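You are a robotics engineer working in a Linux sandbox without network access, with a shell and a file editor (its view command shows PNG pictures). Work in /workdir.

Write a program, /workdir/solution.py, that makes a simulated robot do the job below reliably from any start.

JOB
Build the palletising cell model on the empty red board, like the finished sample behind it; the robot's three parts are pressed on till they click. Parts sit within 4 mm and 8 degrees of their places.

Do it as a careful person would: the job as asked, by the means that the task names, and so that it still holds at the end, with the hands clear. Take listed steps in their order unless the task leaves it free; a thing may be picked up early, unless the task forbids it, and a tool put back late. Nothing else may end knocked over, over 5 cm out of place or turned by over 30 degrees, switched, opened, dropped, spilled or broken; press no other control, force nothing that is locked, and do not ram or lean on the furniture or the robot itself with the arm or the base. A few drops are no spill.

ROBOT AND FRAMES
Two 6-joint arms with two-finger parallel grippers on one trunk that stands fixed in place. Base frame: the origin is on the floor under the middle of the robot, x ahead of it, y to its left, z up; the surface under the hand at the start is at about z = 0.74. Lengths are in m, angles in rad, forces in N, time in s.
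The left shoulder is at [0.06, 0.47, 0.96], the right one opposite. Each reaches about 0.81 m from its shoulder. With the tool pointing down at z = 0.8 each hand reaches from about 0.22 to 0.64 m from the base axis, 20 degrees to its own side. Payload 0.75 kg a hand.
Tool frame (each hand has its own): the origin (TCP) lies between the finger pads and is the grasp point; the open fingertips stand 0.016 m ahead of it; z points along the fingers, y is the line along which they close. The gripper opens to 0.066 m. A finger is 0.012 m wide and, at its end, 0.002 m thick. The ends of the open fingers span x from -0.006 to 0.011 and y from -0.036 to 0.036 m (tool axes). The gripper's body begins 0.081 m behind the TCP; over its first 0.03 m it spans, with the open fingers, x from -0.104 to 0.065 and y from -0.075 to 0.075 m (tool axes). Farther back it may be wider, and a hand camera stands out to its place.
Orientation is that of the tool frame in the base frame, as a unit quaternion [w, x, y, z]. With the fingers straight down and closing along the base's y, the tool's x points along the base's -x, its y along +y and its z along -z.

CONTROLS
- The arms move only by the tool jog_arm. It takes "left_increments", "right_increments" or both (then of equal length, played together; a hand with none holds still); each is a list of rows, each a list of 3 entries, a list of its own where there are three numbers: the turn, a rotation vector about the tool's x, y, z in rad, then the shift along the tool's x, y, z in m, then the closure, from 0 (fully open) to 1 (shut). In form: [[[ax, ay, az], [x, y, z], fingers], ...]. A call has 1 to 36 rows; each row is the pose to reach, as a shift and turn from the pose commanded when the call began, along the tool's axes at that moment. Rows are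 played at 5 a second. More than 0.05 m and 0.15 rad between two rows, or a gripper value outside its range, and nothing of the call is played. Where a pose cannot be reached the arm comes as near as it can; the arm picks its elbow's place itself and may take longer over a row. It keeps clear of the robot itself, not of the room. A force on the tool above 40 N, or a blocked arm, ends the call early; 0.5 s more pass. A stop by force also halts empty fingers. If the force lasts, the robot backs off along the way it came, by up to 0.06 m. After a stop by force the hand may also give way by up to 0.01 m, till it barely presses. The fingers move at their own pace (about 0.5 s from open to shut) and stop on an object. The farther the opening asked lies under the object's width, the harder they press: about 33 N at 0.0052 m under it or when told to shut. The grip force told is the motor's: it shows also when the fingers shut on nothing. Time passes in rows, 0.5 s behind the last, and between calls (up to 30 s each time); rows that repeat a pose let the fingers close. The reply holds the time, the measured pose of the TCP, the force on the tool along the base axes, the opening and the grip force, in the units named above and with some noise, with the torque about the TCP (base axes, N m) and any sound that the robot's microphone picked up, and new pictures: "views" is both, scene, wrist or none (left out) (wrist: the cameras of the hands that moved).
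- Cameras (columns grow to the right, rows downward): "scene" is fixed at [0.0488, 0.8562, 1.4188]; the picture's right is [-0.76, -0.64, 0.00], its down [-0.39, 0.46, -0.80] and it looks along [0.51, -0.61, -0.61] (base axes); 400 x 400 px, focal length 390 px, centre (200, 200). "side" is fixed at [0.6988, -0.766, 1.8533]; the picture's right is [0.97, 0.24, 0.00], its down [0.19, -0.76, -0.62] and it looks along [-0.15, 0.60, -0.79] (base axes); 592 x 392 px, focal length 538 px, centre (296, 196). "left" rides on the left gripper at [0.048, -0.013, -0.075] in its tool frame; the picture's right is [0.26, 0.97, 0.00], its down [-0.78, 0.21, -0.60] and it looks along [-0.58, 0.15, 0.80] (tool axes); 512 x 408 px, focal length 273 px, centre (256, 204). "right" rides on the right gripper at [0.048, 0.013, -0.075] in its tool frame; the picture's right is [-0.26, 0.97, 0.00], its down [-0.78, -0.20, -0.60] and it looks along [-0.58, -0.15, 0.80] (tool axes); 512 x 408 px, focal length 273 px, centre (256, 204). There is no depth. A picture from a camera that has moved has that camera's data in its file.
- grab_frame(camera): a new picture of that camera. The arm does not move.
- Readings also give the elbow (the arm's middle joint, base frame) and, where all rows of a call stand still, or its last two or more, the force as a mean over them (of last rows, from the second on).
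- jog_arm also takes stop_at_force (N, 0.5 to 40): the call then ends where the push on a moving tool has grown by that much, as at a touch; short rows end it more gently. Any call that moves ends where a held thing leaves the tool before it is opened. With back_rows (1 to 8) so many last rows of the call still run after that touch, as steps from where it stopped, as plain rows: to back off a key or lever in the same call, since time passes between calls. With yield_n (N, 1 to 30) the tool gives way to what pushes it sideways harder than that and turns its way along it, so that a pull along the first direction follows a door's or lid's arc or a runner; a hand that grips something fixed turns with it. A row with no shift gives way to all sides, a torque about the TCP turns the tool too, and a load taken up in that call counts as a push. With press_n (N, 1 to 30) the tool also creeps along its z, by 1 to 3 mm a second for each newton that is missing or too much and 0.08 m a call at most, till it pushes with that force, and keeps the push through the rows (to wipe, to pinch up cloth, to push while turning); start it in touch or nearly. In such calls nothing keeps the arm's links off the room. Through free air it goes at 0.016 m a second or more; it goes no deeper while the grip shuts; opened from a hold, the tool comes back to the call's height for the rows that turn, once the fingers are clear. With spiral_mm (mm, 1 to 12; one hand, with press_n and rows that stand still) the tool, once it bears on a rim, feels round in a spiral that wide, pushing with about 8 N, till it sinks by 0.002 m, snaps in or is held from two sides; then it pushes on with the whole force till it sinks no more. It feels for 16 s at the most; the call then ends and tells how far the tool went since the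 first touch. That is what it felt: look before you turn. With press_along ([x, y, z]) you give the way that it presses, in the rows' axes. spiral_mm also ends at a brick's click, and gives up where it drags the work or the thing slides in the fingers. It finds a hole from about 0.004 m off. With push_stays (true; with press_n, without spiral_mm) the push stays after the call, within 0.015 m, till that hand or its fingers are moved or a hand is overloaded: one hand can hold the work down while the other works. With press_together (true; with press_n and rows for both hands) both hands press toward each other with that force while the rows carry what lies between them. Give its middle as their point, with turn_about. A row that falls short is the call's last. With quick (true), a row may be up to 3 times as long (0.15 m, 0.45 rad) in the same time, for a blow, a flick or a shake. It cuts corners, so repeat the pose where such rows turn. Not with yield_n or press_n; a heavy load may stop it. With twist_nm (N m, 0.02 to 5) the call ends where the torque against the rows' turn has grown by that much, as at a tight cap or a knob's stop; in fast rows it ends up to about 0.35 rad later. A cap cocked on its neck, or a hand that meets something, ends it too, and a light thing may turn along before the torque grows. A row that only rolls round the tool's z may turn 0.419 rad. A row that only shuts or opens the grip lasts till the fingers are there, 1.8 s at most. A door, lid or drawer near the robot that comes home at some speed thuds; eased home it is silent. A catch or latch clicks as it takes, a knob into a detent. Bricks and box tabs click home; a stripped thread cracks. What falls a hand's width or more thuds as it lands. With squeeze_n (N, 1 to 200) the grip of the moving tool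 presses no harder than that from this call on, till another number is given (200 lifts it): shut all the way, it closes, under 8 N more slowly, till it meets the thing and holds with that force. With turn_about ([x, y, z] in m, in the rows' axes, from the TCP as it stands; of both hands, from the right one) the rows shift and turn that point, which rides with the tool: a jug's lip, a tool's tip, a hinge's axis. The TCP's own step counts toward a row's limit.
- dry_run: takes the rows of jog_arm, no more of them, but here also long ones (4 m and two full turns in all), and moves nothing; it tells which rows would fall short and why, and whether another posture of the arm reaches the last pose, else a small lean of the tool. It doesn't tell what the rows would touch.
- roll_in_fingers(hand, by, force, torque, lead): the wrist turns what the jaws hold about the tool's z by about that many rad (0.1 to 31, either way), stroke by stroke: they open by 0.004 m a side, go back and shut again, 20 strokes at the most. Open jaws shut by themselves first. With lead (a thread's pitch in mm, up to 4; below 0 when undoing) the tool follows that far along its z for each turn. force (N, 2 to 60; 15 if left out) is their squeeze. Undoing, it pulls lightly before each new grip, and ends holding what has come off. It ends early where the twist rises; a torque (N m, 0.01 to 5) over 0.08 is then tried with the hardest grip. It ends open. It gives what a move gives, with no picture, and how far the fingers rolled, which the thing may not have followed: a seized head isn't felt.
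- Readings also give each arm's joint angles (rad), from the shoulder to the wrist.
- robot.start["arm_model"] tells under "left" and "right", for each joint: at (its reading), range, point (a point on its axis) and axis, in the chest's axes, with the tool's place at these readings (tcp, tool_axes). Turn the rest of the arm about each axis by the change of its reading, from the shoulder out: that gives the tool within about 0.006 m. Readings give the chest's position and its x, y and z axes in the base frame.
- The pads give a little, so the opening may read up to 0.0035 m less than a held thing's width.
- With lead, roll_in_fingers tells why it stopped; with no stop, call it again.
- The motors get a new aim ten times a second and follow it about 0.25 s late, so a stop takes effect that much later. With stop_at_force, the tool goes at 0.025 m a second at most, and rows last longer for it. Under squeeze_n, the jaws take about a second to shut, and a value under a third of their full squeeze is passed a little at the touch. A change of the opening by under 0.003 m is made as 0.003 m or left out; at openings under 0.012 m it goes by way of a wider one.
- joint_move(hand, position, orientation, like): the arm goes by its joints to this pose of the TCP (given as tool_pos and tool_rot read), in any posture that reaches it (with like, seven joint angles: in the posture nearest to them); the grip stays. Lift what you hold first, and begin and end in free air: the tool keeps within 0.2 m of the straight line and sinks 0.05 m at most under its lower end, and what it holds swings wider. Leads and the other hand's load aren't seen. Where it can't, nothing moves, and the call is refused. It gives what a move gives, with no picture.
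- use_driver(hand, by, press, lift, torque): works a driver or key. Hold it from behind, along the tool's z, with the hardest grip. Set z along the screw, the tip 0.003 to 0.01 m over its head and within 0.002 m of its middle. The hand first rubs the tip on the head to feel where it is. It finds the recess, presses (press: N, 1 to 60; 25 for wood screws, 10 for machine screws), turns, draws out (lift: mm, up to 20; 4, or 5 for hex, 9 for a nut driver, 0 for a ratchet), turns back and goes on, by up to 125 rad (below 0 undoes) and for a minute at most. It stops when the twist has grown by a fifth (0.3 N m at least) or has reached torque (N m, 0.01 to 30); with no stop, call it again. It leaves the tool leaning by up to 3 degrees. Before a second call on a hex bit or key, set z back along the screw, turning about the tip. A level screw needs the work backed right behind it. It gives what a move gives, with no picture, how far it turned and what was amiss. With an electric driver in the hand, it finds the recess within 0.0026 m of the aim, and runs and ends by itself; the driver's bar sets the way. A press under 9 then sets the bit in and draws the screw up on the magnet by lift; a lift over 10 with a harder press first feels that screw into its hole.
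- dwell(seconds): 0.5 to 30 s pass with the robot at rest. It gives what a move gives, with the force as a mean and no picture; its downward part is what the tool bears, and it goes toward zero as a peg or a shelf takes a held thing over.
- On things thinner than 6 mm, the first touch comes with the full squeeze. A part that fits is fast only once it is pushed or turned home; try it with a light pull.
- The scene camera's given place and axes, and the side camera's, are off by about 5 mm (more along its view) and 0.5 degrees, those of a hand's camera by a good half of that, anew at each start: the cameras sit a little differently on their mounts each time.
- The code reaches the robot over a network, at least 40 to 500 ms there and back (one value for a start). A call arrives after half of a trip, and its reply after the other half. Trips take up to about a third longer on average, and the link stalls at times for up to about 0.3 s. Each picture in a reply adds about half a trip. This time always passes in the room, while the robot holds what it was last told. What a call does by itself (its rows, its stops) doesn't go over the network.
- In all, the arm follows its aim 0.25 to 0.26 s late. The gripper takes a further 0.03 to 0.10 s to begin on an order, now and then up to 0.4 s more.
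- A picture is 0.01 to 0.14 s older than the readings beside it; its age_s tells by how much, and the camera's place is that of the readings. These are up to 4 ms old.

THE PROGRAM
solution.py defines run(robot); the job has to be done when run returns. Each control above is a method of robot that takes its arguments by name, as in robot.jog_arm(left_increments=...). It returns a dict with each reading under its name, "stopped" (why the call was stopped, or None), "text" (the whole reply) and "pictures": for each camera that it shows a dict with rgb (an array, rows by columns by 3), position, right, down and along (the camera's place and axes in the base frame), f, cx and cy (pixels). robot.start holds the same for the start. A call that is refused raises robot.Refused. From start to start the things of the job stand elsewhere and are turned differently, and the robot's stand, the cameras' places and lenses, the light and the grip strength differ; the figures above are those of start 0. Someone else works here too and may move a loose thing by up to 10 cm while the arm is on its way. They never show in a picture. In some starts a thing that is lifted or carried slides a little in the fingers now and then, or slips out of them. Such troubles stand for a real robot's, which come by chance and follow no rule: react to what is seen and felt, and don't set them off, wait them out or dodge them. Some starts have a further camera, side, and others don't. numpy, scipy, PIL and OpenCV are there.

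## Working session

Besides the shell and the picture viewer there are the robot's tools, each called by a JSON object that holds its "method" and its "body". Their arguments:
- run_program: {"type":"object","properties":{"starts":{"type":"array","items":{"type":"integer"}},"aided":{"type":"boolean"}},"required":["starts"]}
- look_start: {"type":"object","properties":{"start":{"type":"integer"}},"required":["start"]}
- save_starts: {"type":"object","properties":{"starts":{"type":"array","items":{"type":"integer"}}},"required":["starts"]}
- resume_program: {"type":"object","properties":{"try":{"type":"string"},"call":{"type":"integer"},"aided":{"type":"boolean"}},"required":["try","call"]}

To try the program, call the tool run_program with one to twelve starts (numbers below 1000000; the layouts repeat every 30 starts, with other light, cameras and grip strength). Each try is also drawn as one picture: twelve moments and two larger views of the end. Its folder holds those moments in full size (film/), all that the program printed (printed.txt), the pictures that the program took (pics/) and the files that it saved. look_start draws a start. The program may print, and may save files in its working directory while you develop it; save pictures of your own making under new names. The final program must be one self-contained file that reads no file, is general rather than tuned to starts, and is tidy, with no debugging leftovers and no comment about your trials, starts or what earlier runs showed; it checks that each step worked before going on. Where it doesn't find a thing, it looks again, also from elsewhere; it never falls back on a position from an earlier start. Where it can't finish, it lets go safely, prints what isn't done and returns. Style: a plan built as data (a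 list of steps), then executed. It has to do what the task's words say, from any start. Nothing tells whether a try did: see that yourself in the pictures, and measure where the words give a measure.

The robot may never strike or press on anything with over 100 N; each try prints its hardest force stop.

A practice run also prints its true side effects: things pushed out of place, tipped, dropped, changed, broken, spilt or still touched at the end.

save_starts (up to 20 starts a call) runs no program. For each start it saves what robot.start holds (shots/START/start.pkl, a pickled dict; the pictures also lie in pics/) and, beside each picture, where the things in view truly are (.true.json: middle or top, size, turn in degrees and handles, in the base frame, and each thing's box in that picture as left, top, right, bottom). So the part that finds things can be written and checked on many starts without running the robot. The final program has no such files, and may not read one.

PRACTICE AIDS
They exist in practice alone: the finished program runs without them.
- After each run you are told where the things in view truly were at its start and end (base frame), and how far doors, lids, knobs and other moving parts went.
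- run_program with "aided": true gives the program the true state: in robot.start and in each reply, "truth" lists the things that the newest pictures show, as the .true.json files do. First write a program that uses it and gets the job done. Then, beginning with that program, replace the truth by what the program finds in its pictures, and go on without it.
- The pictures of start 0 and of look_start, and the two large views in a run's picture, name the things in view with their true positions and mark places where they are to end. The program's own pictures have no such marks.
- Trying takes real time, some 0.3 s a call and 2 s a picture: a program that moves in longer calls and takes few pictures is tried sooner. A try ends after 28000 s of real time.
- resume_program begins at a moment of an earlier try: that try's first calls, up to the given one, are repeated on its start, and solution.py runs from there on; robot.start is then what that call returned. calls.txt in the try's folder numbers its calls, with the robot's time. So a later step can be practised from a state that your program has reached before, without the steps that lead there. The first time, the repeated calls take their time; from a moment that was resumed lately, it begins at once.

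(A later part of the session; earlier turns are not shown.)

```bash
cd /workdir; cat src/m_scout.py src/n_hands.py
```

```text
# ---------------------------------------------------------------- looking about

SURVEY = np.array([[0.9, 0.5, 0.9, 0, 2.0, -0.5], [0.5, 0.5, 0.9, 0, 1.6, -0.9],
                   [0.2, 0.3, 1.2, 0, 1.9, -0.2], [-0.1, 0.2, 1.3, 0, 2.0, -0.3]])
LOOKOUTS = np.array([(x, y, TABLE_Z) for x in (0.33, 0.52, 0.72) for y in np.arange(-0.6, 0.61, 0.2)])


def some(points, count=8):
    return points[np.linspace(0, len(points) - 1, count).astype(int)]


class Scout:
    """Decides where to look from, and finds things again that are not where they were."""

    def __init__(self, world):
        self.world = world

    def survey(self):
        world = self.world
        for arm in world.arms:
            arm.grip(FULL_OPENING)
            Mover(world, arm, True).travel(PARK)
        for arm in world.arms:
            first = arm.look()
            for q in SURVEY:
                Mover(world, arm, True).travel(q)
                if arm not in world.cameras:
                    world.mount_camera(arm, [first, arm.look()])
                world.look(arm)
            Mover(world, arm, True).travel(PARK)
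        for thing in world.things:
            if thing.lost:
                world.search(thing, world.views)
        self.hunt([thing for thing in world.things if thing.lost])

    def go_to_see(self, arms, points, blind=False, **wishes):
        """Sends the free arm that gets the best view of the points there; tells which, or None."""
        movers = [Mover(self.world, arm, blind) for arm in arms if not self.world.riders(arm)]
        _, q, mover = min([(*mover.outlook(points, **wishes), mover) for mover in movers],
                          key=lambda option: option[0], default=(0, None, None))
        if q is None:
            return None
        mover.travel(q, len(arms) > 1)
        mover.arm.grip(FULL_OPENING)
        return mover.arm

    def views_of(self, thing, arms, count, dip=40 * DEG):
        """Pictures of the thing from so many sides, each taken when it is asked for."""
        eyes = []
        for _ in range(count):
            arm = self.go_to_see(arms, some(apply(thing.pose, thing.kind.load)), but=[thing], earlier=eyes, dip=dip)
            if arm:
                eyes.append(self.world.cameras[arm].pose[:3, 3])
                yield self.world.look(arm)

    def hunt(self, things, near=None):
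        """Looks for lost things all over the table, beginning near a place, till they are found."""
        world, views = self.world, []
        places = LOOKOUTS if near is None else [near, near, *sorted(LOOKOUTS, key=lambda place: norm(place - near))]
        for place in places:
            if not any(thing.lost for thing in things):
                break
            eyes = [view.pose[:3, 3] for view in views if view.sees(place, world.scene())]
            if len(eyes) < 2:
                arm = self.go_to_see(world.arms, (place + 0.01 * Z)[None], True, earlier=eyes, distance=0.3, dip=65 * DEG)
                if arm:
                    views.append(world.look(arm))
                    self.take_bearings(views[-1])
                    for thing in things:
                        if thing.lost:
                            world.search(thing, views[-1:])

    def take_bearings(self, view, but=None):
        """Learns how the camera lies from the largest known things in its picture."""
        world = self.world
        marks = [thing for thing in world.things if thing.known and not thing.parent and thing is not but
                 and thing.kind.name != "sample" and view.shows(thing, 0.1 if thing is world.board else 0.6)
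                 and norm(thing.middle - view.pose[:3, 3]) < 0.22 + 3 * thing.kind.shape.radius]
        for thing in sorted(marks, key=lambda thing: -thing.kind.shape.radius)[:2]:
            world.sight(thing, view, thing.disturbed)

    def relocate(self, thing, view):
        """Searches the picture for a thing that did not show at its place; tells whether it was found."""
        thing.lost = True
        found = self.world.search(thing, [view])
        thing.lost = False
        return found

    def expect(self, view, thing):
        """Brings the thing up to date from the picture and tells whether it showed; trouble if it has moved."""
        world = self.world
        before, carrier = thing.middle, thing.parent if isinstance(thing.parent, Thing) else None
        self.take_bearings(view, carrier or thing)
        if carrier and world.sight(carrier, view, True) is False:
            self.relocate(carrier, view)
        seen = world.sight(thing, view, True)
        if seen is False and not thing.parent:
            seen = self.relocate(thing, view)
        if norm(before - thing.middle) > 0.025:
            raise Trouble(f"the {thing.kind.name} has moved")
        return seen

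    def confirm(self, thing, arms):
        """Looks for the thing from other sides till it shows. If it does not, it is lost, or its rack is."""
        rack = thing.parent if thing.parent is not self.world.board else None
        if rack:
            rack.disturbed = True
        if not any(self.expect(view, thing) for view in self.views_of(thing, arms, 2)):
            self.world.lose(*((rack, False) if rack and rack.disturbed else (thing, thing.parent is not None)))
            raise Trouble(f"the {thing.kind.name} is not where it was")
        return True

    def check_round(self, view, point, but):
        """Makes sure that the loose things near the point are where they were."""
        for thing in self.world.things[2:]:
            if (thing.known and not thing.parent and thing not in but and view.shows(thing, 0.7)
                    and norm((thing.middle - point)[:2]) < 0.14 + thing.kind.shape.radius
                    and self.world.sight(thing, view, True) is False):
                self.relocate(thing, view)

    def inspect(self, thing):
        """Looks at the thing from several sides, till it is sure which way round it lies."""
        seen = False
        for view in self.views_of(thing, self.world.arms, 5, (70 if thing.kind.name == "base" else 40) * DEG):
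            seen |= bool(self.expect(view, thing))
            if thing.way_known:
                return
        thing.evidence[0] += 25
        if not seen:
            self.world.lose(thing)
            raise Trouble(f"the {thing.kind.name} is not where it was")


# ---------------------------------------------------------------- handling the parts

GRIP_ERROR, EASE = 0.0032, 0.0055
HOVER, IN_LEAD, ENGAGED = 0.0045, 0.0015, 0.0048
TRIES = 6


class Place(namedtuple("Place", "support seat depth clicks aside", defaults=(0.0, False, np.zeros(3)))):
    """Where a part is to be set down: a pose on a support (or on the table), in a socket of that depth."""

    def goal(self, height=0.0):
        return shifted(self.support.pose @ self.seat if self.support else self.seat, height * Z)

    def tool(self, thing, height):
        return self.goal(height) @ inv(thing.local)

    def height_of(self, thing):
        return (thing.pose - self.goal())[2, 3]

    def holds(self, thing, distance, angle):
        """Whether the thing is within that distance and angle of this place."""
        kind, T = thing.kind, self.goal()
        R = T[:3, :3].T @ thing.pose[:3, :3]
        turn = math.acos(min(1, R[2, 2])) if kind.round else min(norm(rotvec(R @ spin[:3, :3])) for spin in kind.spins)
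        return turn < angle and norm((thing.pose[:3, 3] - T[:3, 3]) * [1, 1, 0.7]) < distance


def hold_on(thing):
    return Hold(thing.parent, inv(thing.local), thing.parent.span, 0.0)


def way_out(tool):
    """The way in which open fingers leave a part: between straight back and straight up."""
    return unit(Z - tool[2, 1] * tool[:3, 1] - tool[:3, 2])


class Hands:
    """Picks parts up, passes them over and puts them in place, checking each move."""

    def __init__(self, world, scout):
        self.world, self.scout = world, scout

    def see(self, arm, thing):
        return self.scout.expect(self.world.look(arm), thing)

    def shut_on(self, thing, hold):
        """Brings the open fingers round the part and shuts them."""
        arm = hold.arm
        arm.settle(thing.pose @ hold.tool, 0.001, step=0.008)
        if norm(apply(thing.pose @ hold.tool, PAD) - apply(arm.pose, PAD)) > 0.004:
            raise Trouble("something is in the fingers' way")
        arm.grip(0)
        if abs(arm.span - hold.width) > GRIP_ERROR:
            raise Trouble(f"the fingers did not close on the {thing.kind.name} as they should")
        self.take(arm, thing, apply(hold.tool, PAD))

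    def take(self, arm, thing, pinched):
        """The part rides with the hand from now on; the fingers have drawn its pinched point to their middle."""
        tool, point = arm.pose, apply(thing.pose, pinched)
        thing.attach(arm)
        thing.loosen(spread(0.8 * DEG, [0.5 * MM, 2 * MM, 0.5 * MM], tool[:3, :3], point - thing.pose[:3, 3]))
        across_pads = tool[:3, 1] @ (slopes_at(thing, point) - slopes_at(arm, point))[3:]
        weight = np.array([[(0.3 * MM) ** -2]])
        self.world.belief.learn(across_pads[None], weight, weight[0] * (tool[:3, 1] @ (tool[:3, 3] - point)))

    def let_go(self, arm, away=None, distance=0.022):
        """Opens the fingers a little and draws them off."""
        if arm.closure == 1:
            arm.grip(opening_for(arm.span))
        arm.glide(shifted(arm.pose, distance * (way_out(arm.pose) if away is None else away)), 0.008, False)

    def pick(self, thing, hold):
        arm, world, rack = hold.arm, self.world, thing.parent

        def before():
            tool = thing.pose @ hold.tool
            return shifted(tool, 0.018 * way_out(tool))

        Mover(world, arm).rise()
        arm.grip(FULL_OPENING)
        Mover(world, arm).approach(before(), 0.025)
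        view = world.look(arm)
        seen = self.scout.expect(view, thing)
        if seen is False:
            seen = self.scout.confirm(thing, [world.other(arm)])
        self.scout.check_round(view, thing.middle, [thing, rack])
        if hold_costs(arm, (thing.pose @ hold.tool)[None], np.array([hold.width]), world.relief([thing]), True)[0] == np.inf:
            raise Trouble(f"there is no room to take the {thing.kind.name} that way")
        arm.grip(opening_for(hold.width))
        arm.come(before(), 0.002)
        if not (self.see(arm, thing) or seen):
            self.scout.confirm(thing, [world.other(arm)])
        try:
            arm.settle(before(), 0.003)
            self.shut_on(thing, hold)
        except Trouble:
            thing.disturb(2 * DEG, 2 * MM)
            self.let_go(arm)
            raise
        arm.glide(shifted(arm.pose, 0.02 * Z), 0.003, False)
        if rack:
            rack.disturb(0.5 * DEG, 0.7 * MM)
        Mover(world, arm).rise()

    def hand_over(self, thing, meeting):
        world, giver, hold = self.world, thing.parent, meeting.taker
        taker, mover = hold.arm, Mover(self.world, thing.parent)

        def before(distance):
            return thing.pose @ hold.tool @ pose(p=-distance * Z)

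        mover.travel(mover.joints(meeting.giver_pose))
        seen = self.see(giver, thing)
        Mover(world, taker).rise()
        taker.grip(FULL_OPENING)
        mover = Mover(world, taker)
        mover.travel(mover.joints(before(0.06)))
        thing.disturbed = True
        if not (self.see(taker, thing) or seen):
            raise Trouble(f"the {thing.kind.name} does not show where the hand should hold it")
        if hands_apart(inv(thing.local), giver.width, hold.tool, hold.width) < 0.01:
            raise Trouble(f"the {thing.kind.name} has slid, and leaves no room for the other hand")
        try:
            taker.grip(opening_for(hold.width))
            taker.settle(before(0.045), 0.003)
            taker.settle(before(0.02), 0.002)
            self.see(taker, thing)
            taker.settle(before(0.02), 0.003)
            self.shut_on(thing, hold)
        except Trouble:
            self.let_go(taker, -taker.pose[:3, 2], 0.06)
            raise
        giver.rest()
        self.let_go(giver, -giver.pose[:3, 2], 0.06)
        taker.rest()
        thing.disturb(1.5 * DEG, 0.7 * MM)

    def put(self, thing, place):
        """Sets the held part down at the place, presses it on if it has to click, and lets go."""
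        world, arm, eyes = self.world, thing.parent, []
        hover, aside = place.depth + HOVER, world.board.pose[:3, :3] @ place.aside
        Mover(world, arm).approach(shifted(place.tool(thing, hover), aside), 0.015)
        self.watch([arm], thing, place)
        arm.come(shifted(place.tool(thing, hover + 0.003), aside), 0.002, thing.local[:3, 3])
        arm.clicked = False
        for _ in range(TRIES):
            self.line_up(thing, place, eyes)
            if self.seat(thing, place, [world.other(arm)] * bool(eyes) + [arm]):
                break
            arm.glide(shifted(arm.pose, (hover - place.height_of(thing)) * Z), 0.003, False)
            thing.disturb(1 * DEG, 0.5 * MM)
        else:
            raise Trouble(f"the {thing.kind.name} does not go in")
        if thing.held:
            self.ease(thing, place)
        arm.grip(opening_for(arm.span - EASE))
        self.let_go(arm)
        Mover(world, arm).rise()
        arm.grip(FULL_OPENING)

    def watch(self, arms, thing, place):
        """Looks at the part and its place from these hands; tells whether the part showed."""
        seen = False
        for arm in arms:
            view = self.world.look(arm)
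            self.scout.take_bearings(view, thing)
            if place.support not in (None, self.world.board):
                self.world.sight(place.support, view, place.support.disturbed)
            seen |= bool(self.world.sight(thing, view, True))
        return seen

    def doubt(self, thing, place):
        """The spread of the part's foot against its place, in the level direction in which it is widest."""
        foot = thing.pose[:3, 3]
        variances, ways = np.linalg.eigh(self.world.belief.doubt((slopes_at(thing, foot) - slopes_at(place.support, foot))[3:5]))
        return math.sqrt(max(variances[1], 0)) * np.r_[ways[:, 1], 0]

    def line_up(self, thing, place, eyes):
        """Brings the part right over its place. The other hand looks on, from a new side each time."""
        world, arm, other = self.world, thing.parent, self.world.other(thing.parent)
        seen, foot = self.watch([arm], thing, place), thing.kind.load[apply(thing.pose, thing.kind.load)[:, 2] < place.goal(0.04)[2, 3]]
        for views in range(3):
            doubt = self.doubt(thing, place)
            if seen and (not place.support or (views or not place.depth) and norm(doubt) < (0.45 if place.depth else 0.9) * MM):
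                break
            if not self.scout.go_to_see([other], some(apply(thing.pose, foot if len(foot) else thing.kind.load)), but=[thing],
                                        dip=30 * DEG, earlier=eyes[-3:], across=unit(doubt)):
                break
            eyes.append(world.cameras[other].pose[:3, 3])
            seen |= self.watch([other], thing, place)
        if not seen and place.support:
            raise Trouble(f"the {thing.kind.name} does not show where the hand should hold it")
        off = norm((thing.pose - place.goal())[:2, 3])
        arm.settle(place.tool(thing, place.depth + HOVER), 0.0007, thing.local[:3, 3], 0.004)
        if off > 0.004 and place.support:
            self.watch([other] * bool(eyes) + [arm], thing, place)
            arm.settle(place.tool(thing, place.depth + HOVER), 0.0007, thing.local[:3, 3], 0.004)

    def seat(self, thing, place, watchers):
        """Lowers the part into its place; tells whether it is home. If not, the hand still holds it."""
        arm, hold = thing.parent, hold_on(thing)
        sunk = self.lower(thing, place)
        if place.depth:
            self.world.board.disturb(0.2 * DEG, 0.5 * MM)
        if not (arm.clicked or place.clicks and sunk > ENGAGED):
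            if place.depth and sunk < (IN_LEAD if thing.kind.stands else ENGAGED):
                return False
            self.ease(thing, place)
            home = not place.support or self.watch(watchers, thing, place) and place.holds(thing, 0.0022 + 0.002 * place.clicks, 4 * DEG)
            if home and not place.clicks:
                return True
            self.shut_on(thing, hold)
            if not home:
                return False
        return self.press(thing, place)

    def lower(self, thing, place):
        """Lowers the held part gently as far as it goes; tells how deep it is in the socket."""
        arm, stalls = thing.parent, 0
        if not place.depth:
            arm.settle(place.tool(thing, 0.001), 0.0007, thing.local[:3, 3], 0.002)
        while stalls < 2 and place.depth and place.height_of(thing) > 0.0022 and not arm.clicked:
            height = place.height_of(thing)
            arm.glide(place.tool(thing, max(min(height, place.depth + 0.001) - 0.0055, 0)), 0.002, False)
            stalls += place.height_of(thing) > height - 0.0015
        return place.depth - place.height_of(thing)

    def ease(self, thing, place):
        """Takes the push off and parts the fingers a little, so that the part sinks home by its weight."""
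        arm = thing.parent
        arm.push(arm.q, thing.pose[:3, 3], 0 * Z)
        thing.attach(None)
        arm.grip(arm.width + EASE)
        fall = max(place.height_of(thing), 0)
        thing.loosen(spread(1.5 * DEG, [1.2 * MM, 1.2 * MM, 1 * MM + fall]))
        thing.disturbed, thing.or_else = True, [shifted(thing.pose, -fall * Z)]

    def press(self, thing, place):
        """Pushes the part straight down, harder and harder; tells whether it clicked."""
        arm, sideways = thing.parent, np.zeros(3)
        start, q = arm.pose, arm.q
        for force in (8, 16, 22, 27, 31, 35, 42, 55):
            q = arm.calibration.joints(shifted(start, (arm.pose - start)[2, 3] * Z), q)
            if arm.clicked or arm.push(q, place.goal()[:3, 3], force * (sideways - Z))["stopped"]:
                break
            sideways += 0.25 * arm.force * [1, 1, 0] / max(force, 16)
        self.world.board.disturb(0.7 * DEG, 2 * MM)
        return arm.clicked
```

```bash
cd /workdir; cat src/o_builder.py src/p_run.py; cat src/b_vision.py
```

```text
# ---------------------------------------------------------------- working through the plan

MOST_MOVES = 14
IN_SOCKET = spread(0.6 * DEG, 0.35 * MM)


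class Builder:
    """Carries out the steps of a plan, one checked move at a time."""

    def __init__(self, robot):
        self.world = World(robot)
        self.scout = Scout(self.world)
        self.hands = Hands(self.world, self.scout)
        self.placed, self.moves = {}, Counter()

    def seat(self, step):
        return self.world.board.pose @ step.seat

    def router(self, step, but=(), beside=()):
        relief = self.world.relief(but, [(KINDS[other.kind].shape, self.seat(other)) for other in beside])
        return Router(self.world.arms, KINDS[step.kind], relief, self.seat(step), step.clicks)

    def access(self, step, beside=()):
        """How awkward it is to put this step's part in place, were those of the other steps there already."""
        router = self.router(step, beside=beside)
        return min([route.cost for route in router.finishes(router.all_holds)[:1]] + [20])

    def ordered(self, plan):
        """The steps in an order in which each leaves room for the later ones, found from the last to the first."""
        alone, left, order = {step.name: self.access(step) for step in plan}, list(plan), []
        while left:
            harms = []
            for step in reversed(left):
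                if not any(step.name in other.after for other in left):
                    harms.append((self.access(step, [other for other in left if other is not step]) - alone[step.name], step))
                    if harms[-1][0] < 0.5:
                        break
            last = min(harms, key=lambda harm: harm[0])[1]
            left, order = [step for step in left if step is not last], [last] + order
        return order

    def stock(self, step):
        return [thing for thing in self.world.things if thing.kind.name == step.kind and thing not in self.placed.values()]

    def best_pick(self, step, lenient):
        """The part that is best taken for the step, and its route."""
        options = [(Route(np.inf, None), None)]
        for thing in self.stock(step):
            if thing.known:
                router = self.router(step, [thing])
                options.append((router.route(router.picks(thing.pose, lenient), lenient), thing))
        return min(options, key=lambda option: option[0].cost)

    def next_pick(self, plan):
        """The first step that can be done now and does not shut out an earlier one, with its part and route."""
        ready = [step for step in plan if step.name not in self.placed and self.moves[step.name] < MOST_MOVES
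                 and all(name in self.placed for name in step.after)]
        for lenient in (False, True):
            for i, step in enumerate(ready):
                route, thing = self.best_pick(step, lenient)
                if route.hold and (lenient or all(self.access(skipped, [step]) < self.access(skipped) + 3 for skipped in ready[:i])):
                    return step, thing, route
        return None

    def place_for(self, step, plan, T):
        """The place that the pose T stands for; a part that clicks onto another is measured against that one."""
        below = next((other for other in plan if step.clicks and other.name in step.after), None)
        support, origin = (self.placed[below.name], self.seat(below)) if below else (self.world.board, self.world.board.pose)
        return Place(support, inv(origin) @ T, step.depth, step.clicks, np.array(step.aside, float))

    @contextlib.contextmanager
    def trying(self, arm, tool):
        """If this goes wrong, that pose of the hand is less liked from then on."""
        try:
            yield
        except Trouble:
            arm.mishaps.append(tool)
            raise

    def carry_on(self, step, thing, plan):
        """Takes the held part one move nearer to its place; where there is no way, it is set down."""
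        hold, router = hold_on(thing), self.router(step)
        then = self.moves[step.name] <= MOST_MOVES and router.route([hold], True).then or router.anywhere(hold)
        if not then or self.moves[step.name] > MOST_MOVES + 3:
            raise Stuck(f"the {step.name} cannot be set down")
        if isinstance(then, Pass):
            with self.trying(hold.arm, then.giver_pose):
                self.hands.hand_over(thing, then)
            return
        place = self.place_for(step, plan, then.pose) if then.final else Place(None, then.pose)
        with self.trying(hold.arm, then.pose @ hold.tool):
            self.hands.put(thing, place)
            if not then.final:
                return
            if place.depth:
                thing.put(place.goal(), IN_SOCKET, self.world.board)
            else:
                thing.disturb(1 * DEG, 0.7 * MM)
                if self.hands.watch([hold.arm], thing, place) and not place.holds(thing, 0.003, 4 * DEG):
                    raise Trouble("it has shifted as the fingers left it")
                thing.attach(self.world.board)
        self.placed[step.name] = thing

    def recover(self):
        """After trouble: notes what has been dropped, and looks for what is lost."""
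        world = self.world
        for arm in world.arms:
            if arm.closure == 1 and (arm.width < EMPTY or not world.riders(arm)):
                for thing in world.riders(arm):
                    world.lose(thing, True)
                arm.grip(opening_for(arm.span))
            Mover(world, arm).rise()
        for thing in world.things:
            if thing.lost and not thing.hunted:
                thing.hunted = True
                self.scout.hunt([thing], thing.middle * [1, 1, 0] + TABLE_Z * Z)
                thing.hunted = thing.lost

    def audit(self, plan):
        """Looks again at the parts that nothing holds in place; those that do not sit right are to be done again."""
        world = self.world
        steps = [step for step in plan if step.name in self.placed
                 and not any(step.name in other.after and other.name in self.placed for other in plan)]
        things = [self.placed[step.name] for step in steps]
        for thing in things:
            thing.disturb(0.5 * DEG, 0.5 * MM)
        for step, thing in zip(steps, things):
            missed = 0
            for view in self.scout.views_of(thing, world.arms, 3 * thing.disturbed):
                self.scout.take_bearings(view)
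                missed += world.sight(thing, view, True) is False
                for other in things:
                    if other.disturbed and view.shows(other, 0.9) and norm(other.middle - view.pose[:3, 3]) < 0.28:
                        world.sight(other, view)
                if not thing.disturbed:
                    break
            if thing.disturbed and missed > 1:
                world.lose(thing, True)
            if thing.lost or not (step.clicks or Place(world.board, step.seat).holds(thing, 0.0035, 7 * DEG)):
                print(f"{step.name}: it does not sit right any more")
                thing.attach(None)
                del self.placed[step.name]

    def work(self, plan):
        """Makes one move after another, till no step of the plan can be taken further."""
        while True:
            held = next((thing for thing in self.world.things if thing.held), None)
            if not held:
                choice = self.next_pick(plan)
                if not choice:
                    return
                step, thing, route = choice
            self.moves[step.name] += 1
            try:
                if held:
                    self.carry_on(step, held, plan)
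                elif not thing.way_known:
                    self.scout.inspect(thing)
                else:
                    with self.trying(route.hold.arm, thing.pose @ route.hold.tool):
                        self.hands.pick(thing, route.hold)
            except Trouble as trouble:
                print(f"{step.name}: {trouble}")
                with contextlib.suppress(Trouble):
                    self.recover()

    def build(self, plan):
        self.scout.survey()
        if self.world.board.lost:
            raise Stuck("the board is not to be found")
        plan = self.ordered(plan)
        for _ in range(3):
            self.work(plan)
            self.audit(plan)
            if len(self.placed) == len(plan):
                return
            lost = [thing for thing in self.world.things if thing.lost and thing.kind.pinches]
            for thing in lost:
                thing.fallen = True
            self.scout.hunt(lost)

    def clear_hands(self):
        """Leaves what is still held as low as it can be brought, and takes both hands home."""
        for arm in self.world.arms:
            with contextlib.suppress(Trouble):
                for thing in self.world.riders(arm):
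                    fall = self.world.relief().gap(apply(arm.pose, self.world.carried(arm)), 0.0).min()
                    arm.glide(shifted(arm.pose, min(0.002 - fall, 0) * Z), 0.005, False)
                    thing.attach(None)
                    self.hands.let_go(arm)
                Mover(self.world, arm).travel(PARK)


def run(robot):
    builder = Builder(robot)
    try:
        builder.build(PLAN)
    except (Stuck, Trouble) as trouble:
        print(trouble)
    builder.clear_hands()
    missing = [step.name for step in PLAN if step.name not in builder.placed]
    print("Not done: " + ", ".join(missing) if missing else "The model is built.")


# ---------------------------------------------------------------- seeing edges

TABLE_Z = 0.74
TO_TONES = np.array([[1 / 3, 1, 0], [1 / 3, -1, 1], [1 / 3, 0, -1]], np.float32)
TELLING = 1 / np.array([0.25, 0.07, 0.09], np.float32)
PAINT_TONES = np.array([np.add(lit, shaded) / 2 for lit, shaded, _ in PAINTS.values()]) * TELLING
PAINT_TONES[PAINT["table"], 0] = 0
Outline = namedtuple("Outline", "points normals contrast weight due where")
Match = namedtuple("Match", "pose share count info pull")


class Picture:
    """One picture, with the camera's pose as it is believed to be."""

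    def __init__(self, data):
        self.rgb = np.asarray(data["rgb"], np.uint8)
        axes = np.array([data["right"], data["down"], data["along"]], float).T
        self.camera = pose(Rotation.from_matrix(axes).as_matrix(), data["position"])
        self.f = data["f"]
        self.centre = np.array([data["cx"], data["cy"]]) - 0.5
        self.size = np.array(self.rgb.shape[1::-1])

    def project(self, points):
        p = apply(inv(self.camera), points)
        return p[..., :2] / np.maximum(p[..., 2:], 1e-3) * self.f + self.centre, p[..., 2]

    def rays(self, pixels):
        return np.c_[(pixels - self.centre) / self.f, np.ones(len(pixels))] @ self.camera[:3, :3].T

    def on_level(self, pixels, z):
        rays = self.rays(pixels)
        return self.camera[:3, 3] + rays * ((z - self.camera[2, 3]) / np.minimum(rays[:, 2:], -1e-3))

    def inside(self, pixels, margin=3):
        return ((pixels >= margin) & (pixels <= self.size - 1 - margin)).all(-1)

    def sample(self, pixels, image):
        pixels = pixels.astype(np.float32)
        return cv2.remap(image, pixels[..., 0], pixels[..., 1], cv2.INTER_LINEAR, borderMode=cv2.BORDER_REPLICATE)

    def cast(self, pixels, scene):
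        """What a scene of (shape, pose) shows at these pixels: depth, paint, normal, index."""
        rays, eye = self.rays(pixels), self.camera[:3, 3]
        paint = np.where(-rays[:, 2] * 0.7 > eye[2] - TABLE_Z, PAINT["table"], PAINT["unknown"])
        depth, normal, index = np.full(len(rays), 9.0), np.tile(Z, (len(rays), 1)), np.full(len(rays), -1)
        for k, (shape, T) in enumerate(scene):
            d, p, n = shape.cast(apply(inv(T), eye), rays @ T[:3, :3])
            hit = d < depth
            depth[hit], paint[hit], normal[hit], index[hit] = d[hit], p[hit], n[hit] @ T[:3, :3].T, k
        return depth, paint, normal, index


def outline(picture, shape, T, others, step=3.0):
    """Points on the shape's edges that show in the picture, and the change of colour due there."""
    eye = apply(inv(T), picture.camera[:3, 3])
    a, b = shape.corners[shape.ends[:, 0]], shape.corners[shape.ends[:, 1]]
    facing = (shape.sides * (eye - a)[:, None]).sum(2) > 0
    (pa, za), (pb, zb) = picture.project(apply(T, a)), picture.project(apply(T, b))
    length = np.minimum(np.linalg.norm(pb - pa, axis=1), 900)
    used = ((facing[:, 0] != facing[:, 1]) | (shape.sharp & facing[:, 0])) & (np.maximum(za, zb) > 0.02)
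    counts = np.where(used & (length > 0.7), np.maximum(1, np.round(length / step)), 0).astype(int)
    edge = np.repeat(np.arange(len(a)), counts)
    t = (np.arange(len(edge)) - np.repeat(np.cumsum(counts) - counts, counts) + 0.5) / counts[edge]
    points = a[edge] + t[:, None] * (b - a)[edge]
    pixels, depth = picture.project(apply(T, points))
    along = unit(picture.project(apply(T, points + 1e-3 * (b - a)[edge]))[0] - pixels)
    keep = np.flatnonzero(picture.inside(pixels) & (depth > 0.02))
    normals = np.c_[along[:, 1], -along[:, 0]]
    scene = [(shape, T)] + list(others)

    def both_sides(offset):
        sides = pixels[keep] + offset * np.array([-1, 1])[:, None, None] * normals[keep]
        return [v.reshape(2, len(keep), *v.shape[1:]) for v in picture.cast(sides.reshape(-1, 2), scene)]

    d, paint, n, index = both_sides(0.03)
    gap = np.abs(d - depth[keep])
    apart = (paint[0] != paint[1]) | ((n[0] * n[1]).sum(1) < math.cos(35 * DEG)) | (gap.max(0) > 6 * MM)
    real = apart & (gap.min(0) < 1.5 * MM) & (d.min(0) > depth[keep] - 1.5 * MM) & (index == 0).any(0)
    keep, paint = keep[real], paint[:, real]
    _, wide, _, index = both_sides(1.5)
    known = (wide != PAINT["unknown"]).all(0) & (wide != PAINT["finger"]).all(0)
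    contrast = (PAINT_TONES[wide[1]] - PAINT_TONES[wide[0]]) * known[:, None]
    contrast[(wide == PAINT["steel"]).any(0), 0] = 0
    due = np.where(known, np.minimum(0.4 + 0.08 * np.linalg.norm(contrast, axis=1), 0.75), 0.55)
    weight = np.where(paint[0] == paint[1], 0.35, 1.0) * np.where((wide == paint).all(0), 1.0, 0.3)
    weight *= np.minimum(1, length[edge[keep]] / counts[edge[keep]] / step)
    if PAINT["finger"] not in shape.paint:
        weight[(wide == PAINT["finger"]).any(0)] = 0
    ok = weight > 0
    keep = keep[ok]
    return Outline(points[keep], normals[keep], contrast[ok], weight[ok], due[ok], (edge[keep], t[keep]))


HUE_FIRST = np.eye(3) - 0.55 / 3


def edge_peaks(picture, pixels, normals, contrast, reach, most=4):
    """The best steps of colour across each outline point: their offsets and merits (0 to 1)."""
    t = np.arange(-reach - 1.5, reach + 1.51, 0.5)
    line = pixels[:, None] + t[None, :, None] * normals[:, None]
    side = np.c_[-normals[:, 1], normals[:, 0]][:, None]
    squared = np.square(picture.rgb, dtype=np.float32)
    profile = sum(picture.sample(line + s * side, squared) for s in (-1, 0, 1)) / 3
    step = (profile[:, 4:] + profile[:, 3:-1] - profile[:, 1:-3] - profile[:, :-4]) / 2
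    level = np.sqrt(profile[:, 2:-2])
    light, change = np.linalg.norm(step @ HUE_FIRST, axis=2), step / (2 * level + 1)
    size = np.linalg.norm(change @ HUE_FIRST, axis=2)
    in_any_light = unit(contrast[:, None] + np.outer([-2, 0, 2], X))
    agree = (unit(change / (level + 12) @ TO_TONES * TELLING) @ in_any_light.swapaxes(1, 2)).max(2)
    gate = np.where(np.linalg.norm(contrast, axis=1, keepdims=True) > 2.2, np.clip(1.6 * agree, 0.03, 1), 0.75)
    merit = gate * size ** 2 / (size ** 2 + (3 + 0.06 * level.mean(2)) ** 2)
    left, mid, right = light[:, :-2], light[:, 1:-1], light[:, 2:]
    size = size[:, 1:-1] * ((mid > left) & (mid >= right))
    merit = merit[:, 1:-1] * (size > 2.5) * np.sqrt(size / (size.max(1, keepdims=True) + 1e-6))
    offset = t[3:-3] + 0.25 * np.clip((right - left) / np.maximum(2 * mid - left - right, 1e-6), -1, 1)
    best = np.argsort(-merit, axis=1)[:, :most]
    return np.take_along_axis(offset, best, 1), np.take_along_axis(merit, best, 1)


def edge_slopes(picture, T, points, normals):
    """How far each point moves along its normal (pixels) for a twist of T."""
    world = apply(T, points)
    p = apply(inv(picture.camera), world)
    pull = np.c_[normals, -(normals * p[:, :2]).sum(1) / p[:, 2]] * (picture.f / p[:, 2:]) @ picture.camera[:3, :3].T
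    return np.c_[np.cross(world - T[:3, 3], pull), pull]


def soft_choice(offsets, merits, at, sigma):
    """The offset each point is drawn to and how surely, with steps farther than sigma fading."""
    miss = offsets - at[:, None]
    w = merits * np.exp(-0.5 * (miss / sigma) ** 2)
    total = w.sum(1)
    return (w * miss).sum(1) / (total + 1e-9), total / (total + 0.15)


def fit(picture, shape, T, cov, others, reach=12, start=None):
    """The pose at which the shape's edges lie on the picture's, given a prior pose and covariance."""
    prior, stiffness = T, np.linalg.inv(cov)
    T = T if start is None else start
    stages = [r for r in (24, 12, 6) if r <= reach] + [3, 2]
    for r in stages:
        line = outline(picture, shape, T, others, 3.0 if r <= 3 else 5.0)
        if len(line.points) < 8:
            return Match(T, 0.0, 0.0, np.zeros((6, 6)), np.zeros(6))
        origin = picture.project(apply(T, line.points))[0]
        offsets, merits = edge_peaks(picture, origin, line.normals, line.contrast, r + 1)
        trust = line.weight / max(1.0, math.sqrt(line.weight.sum() / 12))
        for sigma in np.geomspace(r / 2, r / 4, 6):
            at = ((picture.project(apply(T, line.points))[0] - origin) * line.normals).sum(1)
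            miss, sure = soft_choice(offsets, merits, at, sigma)
            J = edge_slopes(picture, T, line.points, line.normals)
            w = trust * sure / (0.6 * sigma) ** 2
            info = J.T @ (w[:, None] * J)
            T = nudged(T, np.linalg.solve(info + stiffness, J.T @ (w * miss) - stiffness @ twist_between(prior, T)))
    leeway = np.hypot(0.8, 0.15 * MM * picture.f / picture.project(apply(T, line.points))[1])
    found = (merits * np.exp(-0.5 * ((offsets - at[:, None]) / leeway[:, None]) ** 2)).max(1)
    share = np.average(np.minimum(found / line.due, 1), weights=line.weight * line.due)
    temper = np.linalg.inv(np.eye(6) + info @ model_doubt(picture, T, apply(T, line.points)))
    pull = (info + stiffness) @ twist_between(prior, T)
    return Match(T, float(share), float(line.weight.sum()), temper @ info, temper @ pull)


def model_doubt(picture, T, points):
    """The error that no number of edge points averages out, as the model and the blur are not exact."""
    centre = points.mean(0)
    sight = centre - picture.camera[:3, 3]
    size = max(norm(np.cross(points, unit(sight)).std(0)), 0.003)
    slip = 0.1 * MM + 0.15 * norm(sight) / picture.f
    return spread(slip / size, slip * np.array([0.7, 0.7, 0.7 * norm(sight) / size]), turn_onto(Z, unit(sight)), centre - T[:3, 3])


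def spread(turn, shift, axes=np.eye(3), pivot=(0, 0, 0)):
    """The covariance of a twist, from spreads about and along axes at a pivot (seen from the origin)."""
    A = np.block([[axes, np.zeros((3, 3))], [skew(pivot) @ axes, axes]])
    return A @ np.diag(np.r_[np.ones(3) * turn, np.ones(3) * shift] ** 2) @ A.T
```

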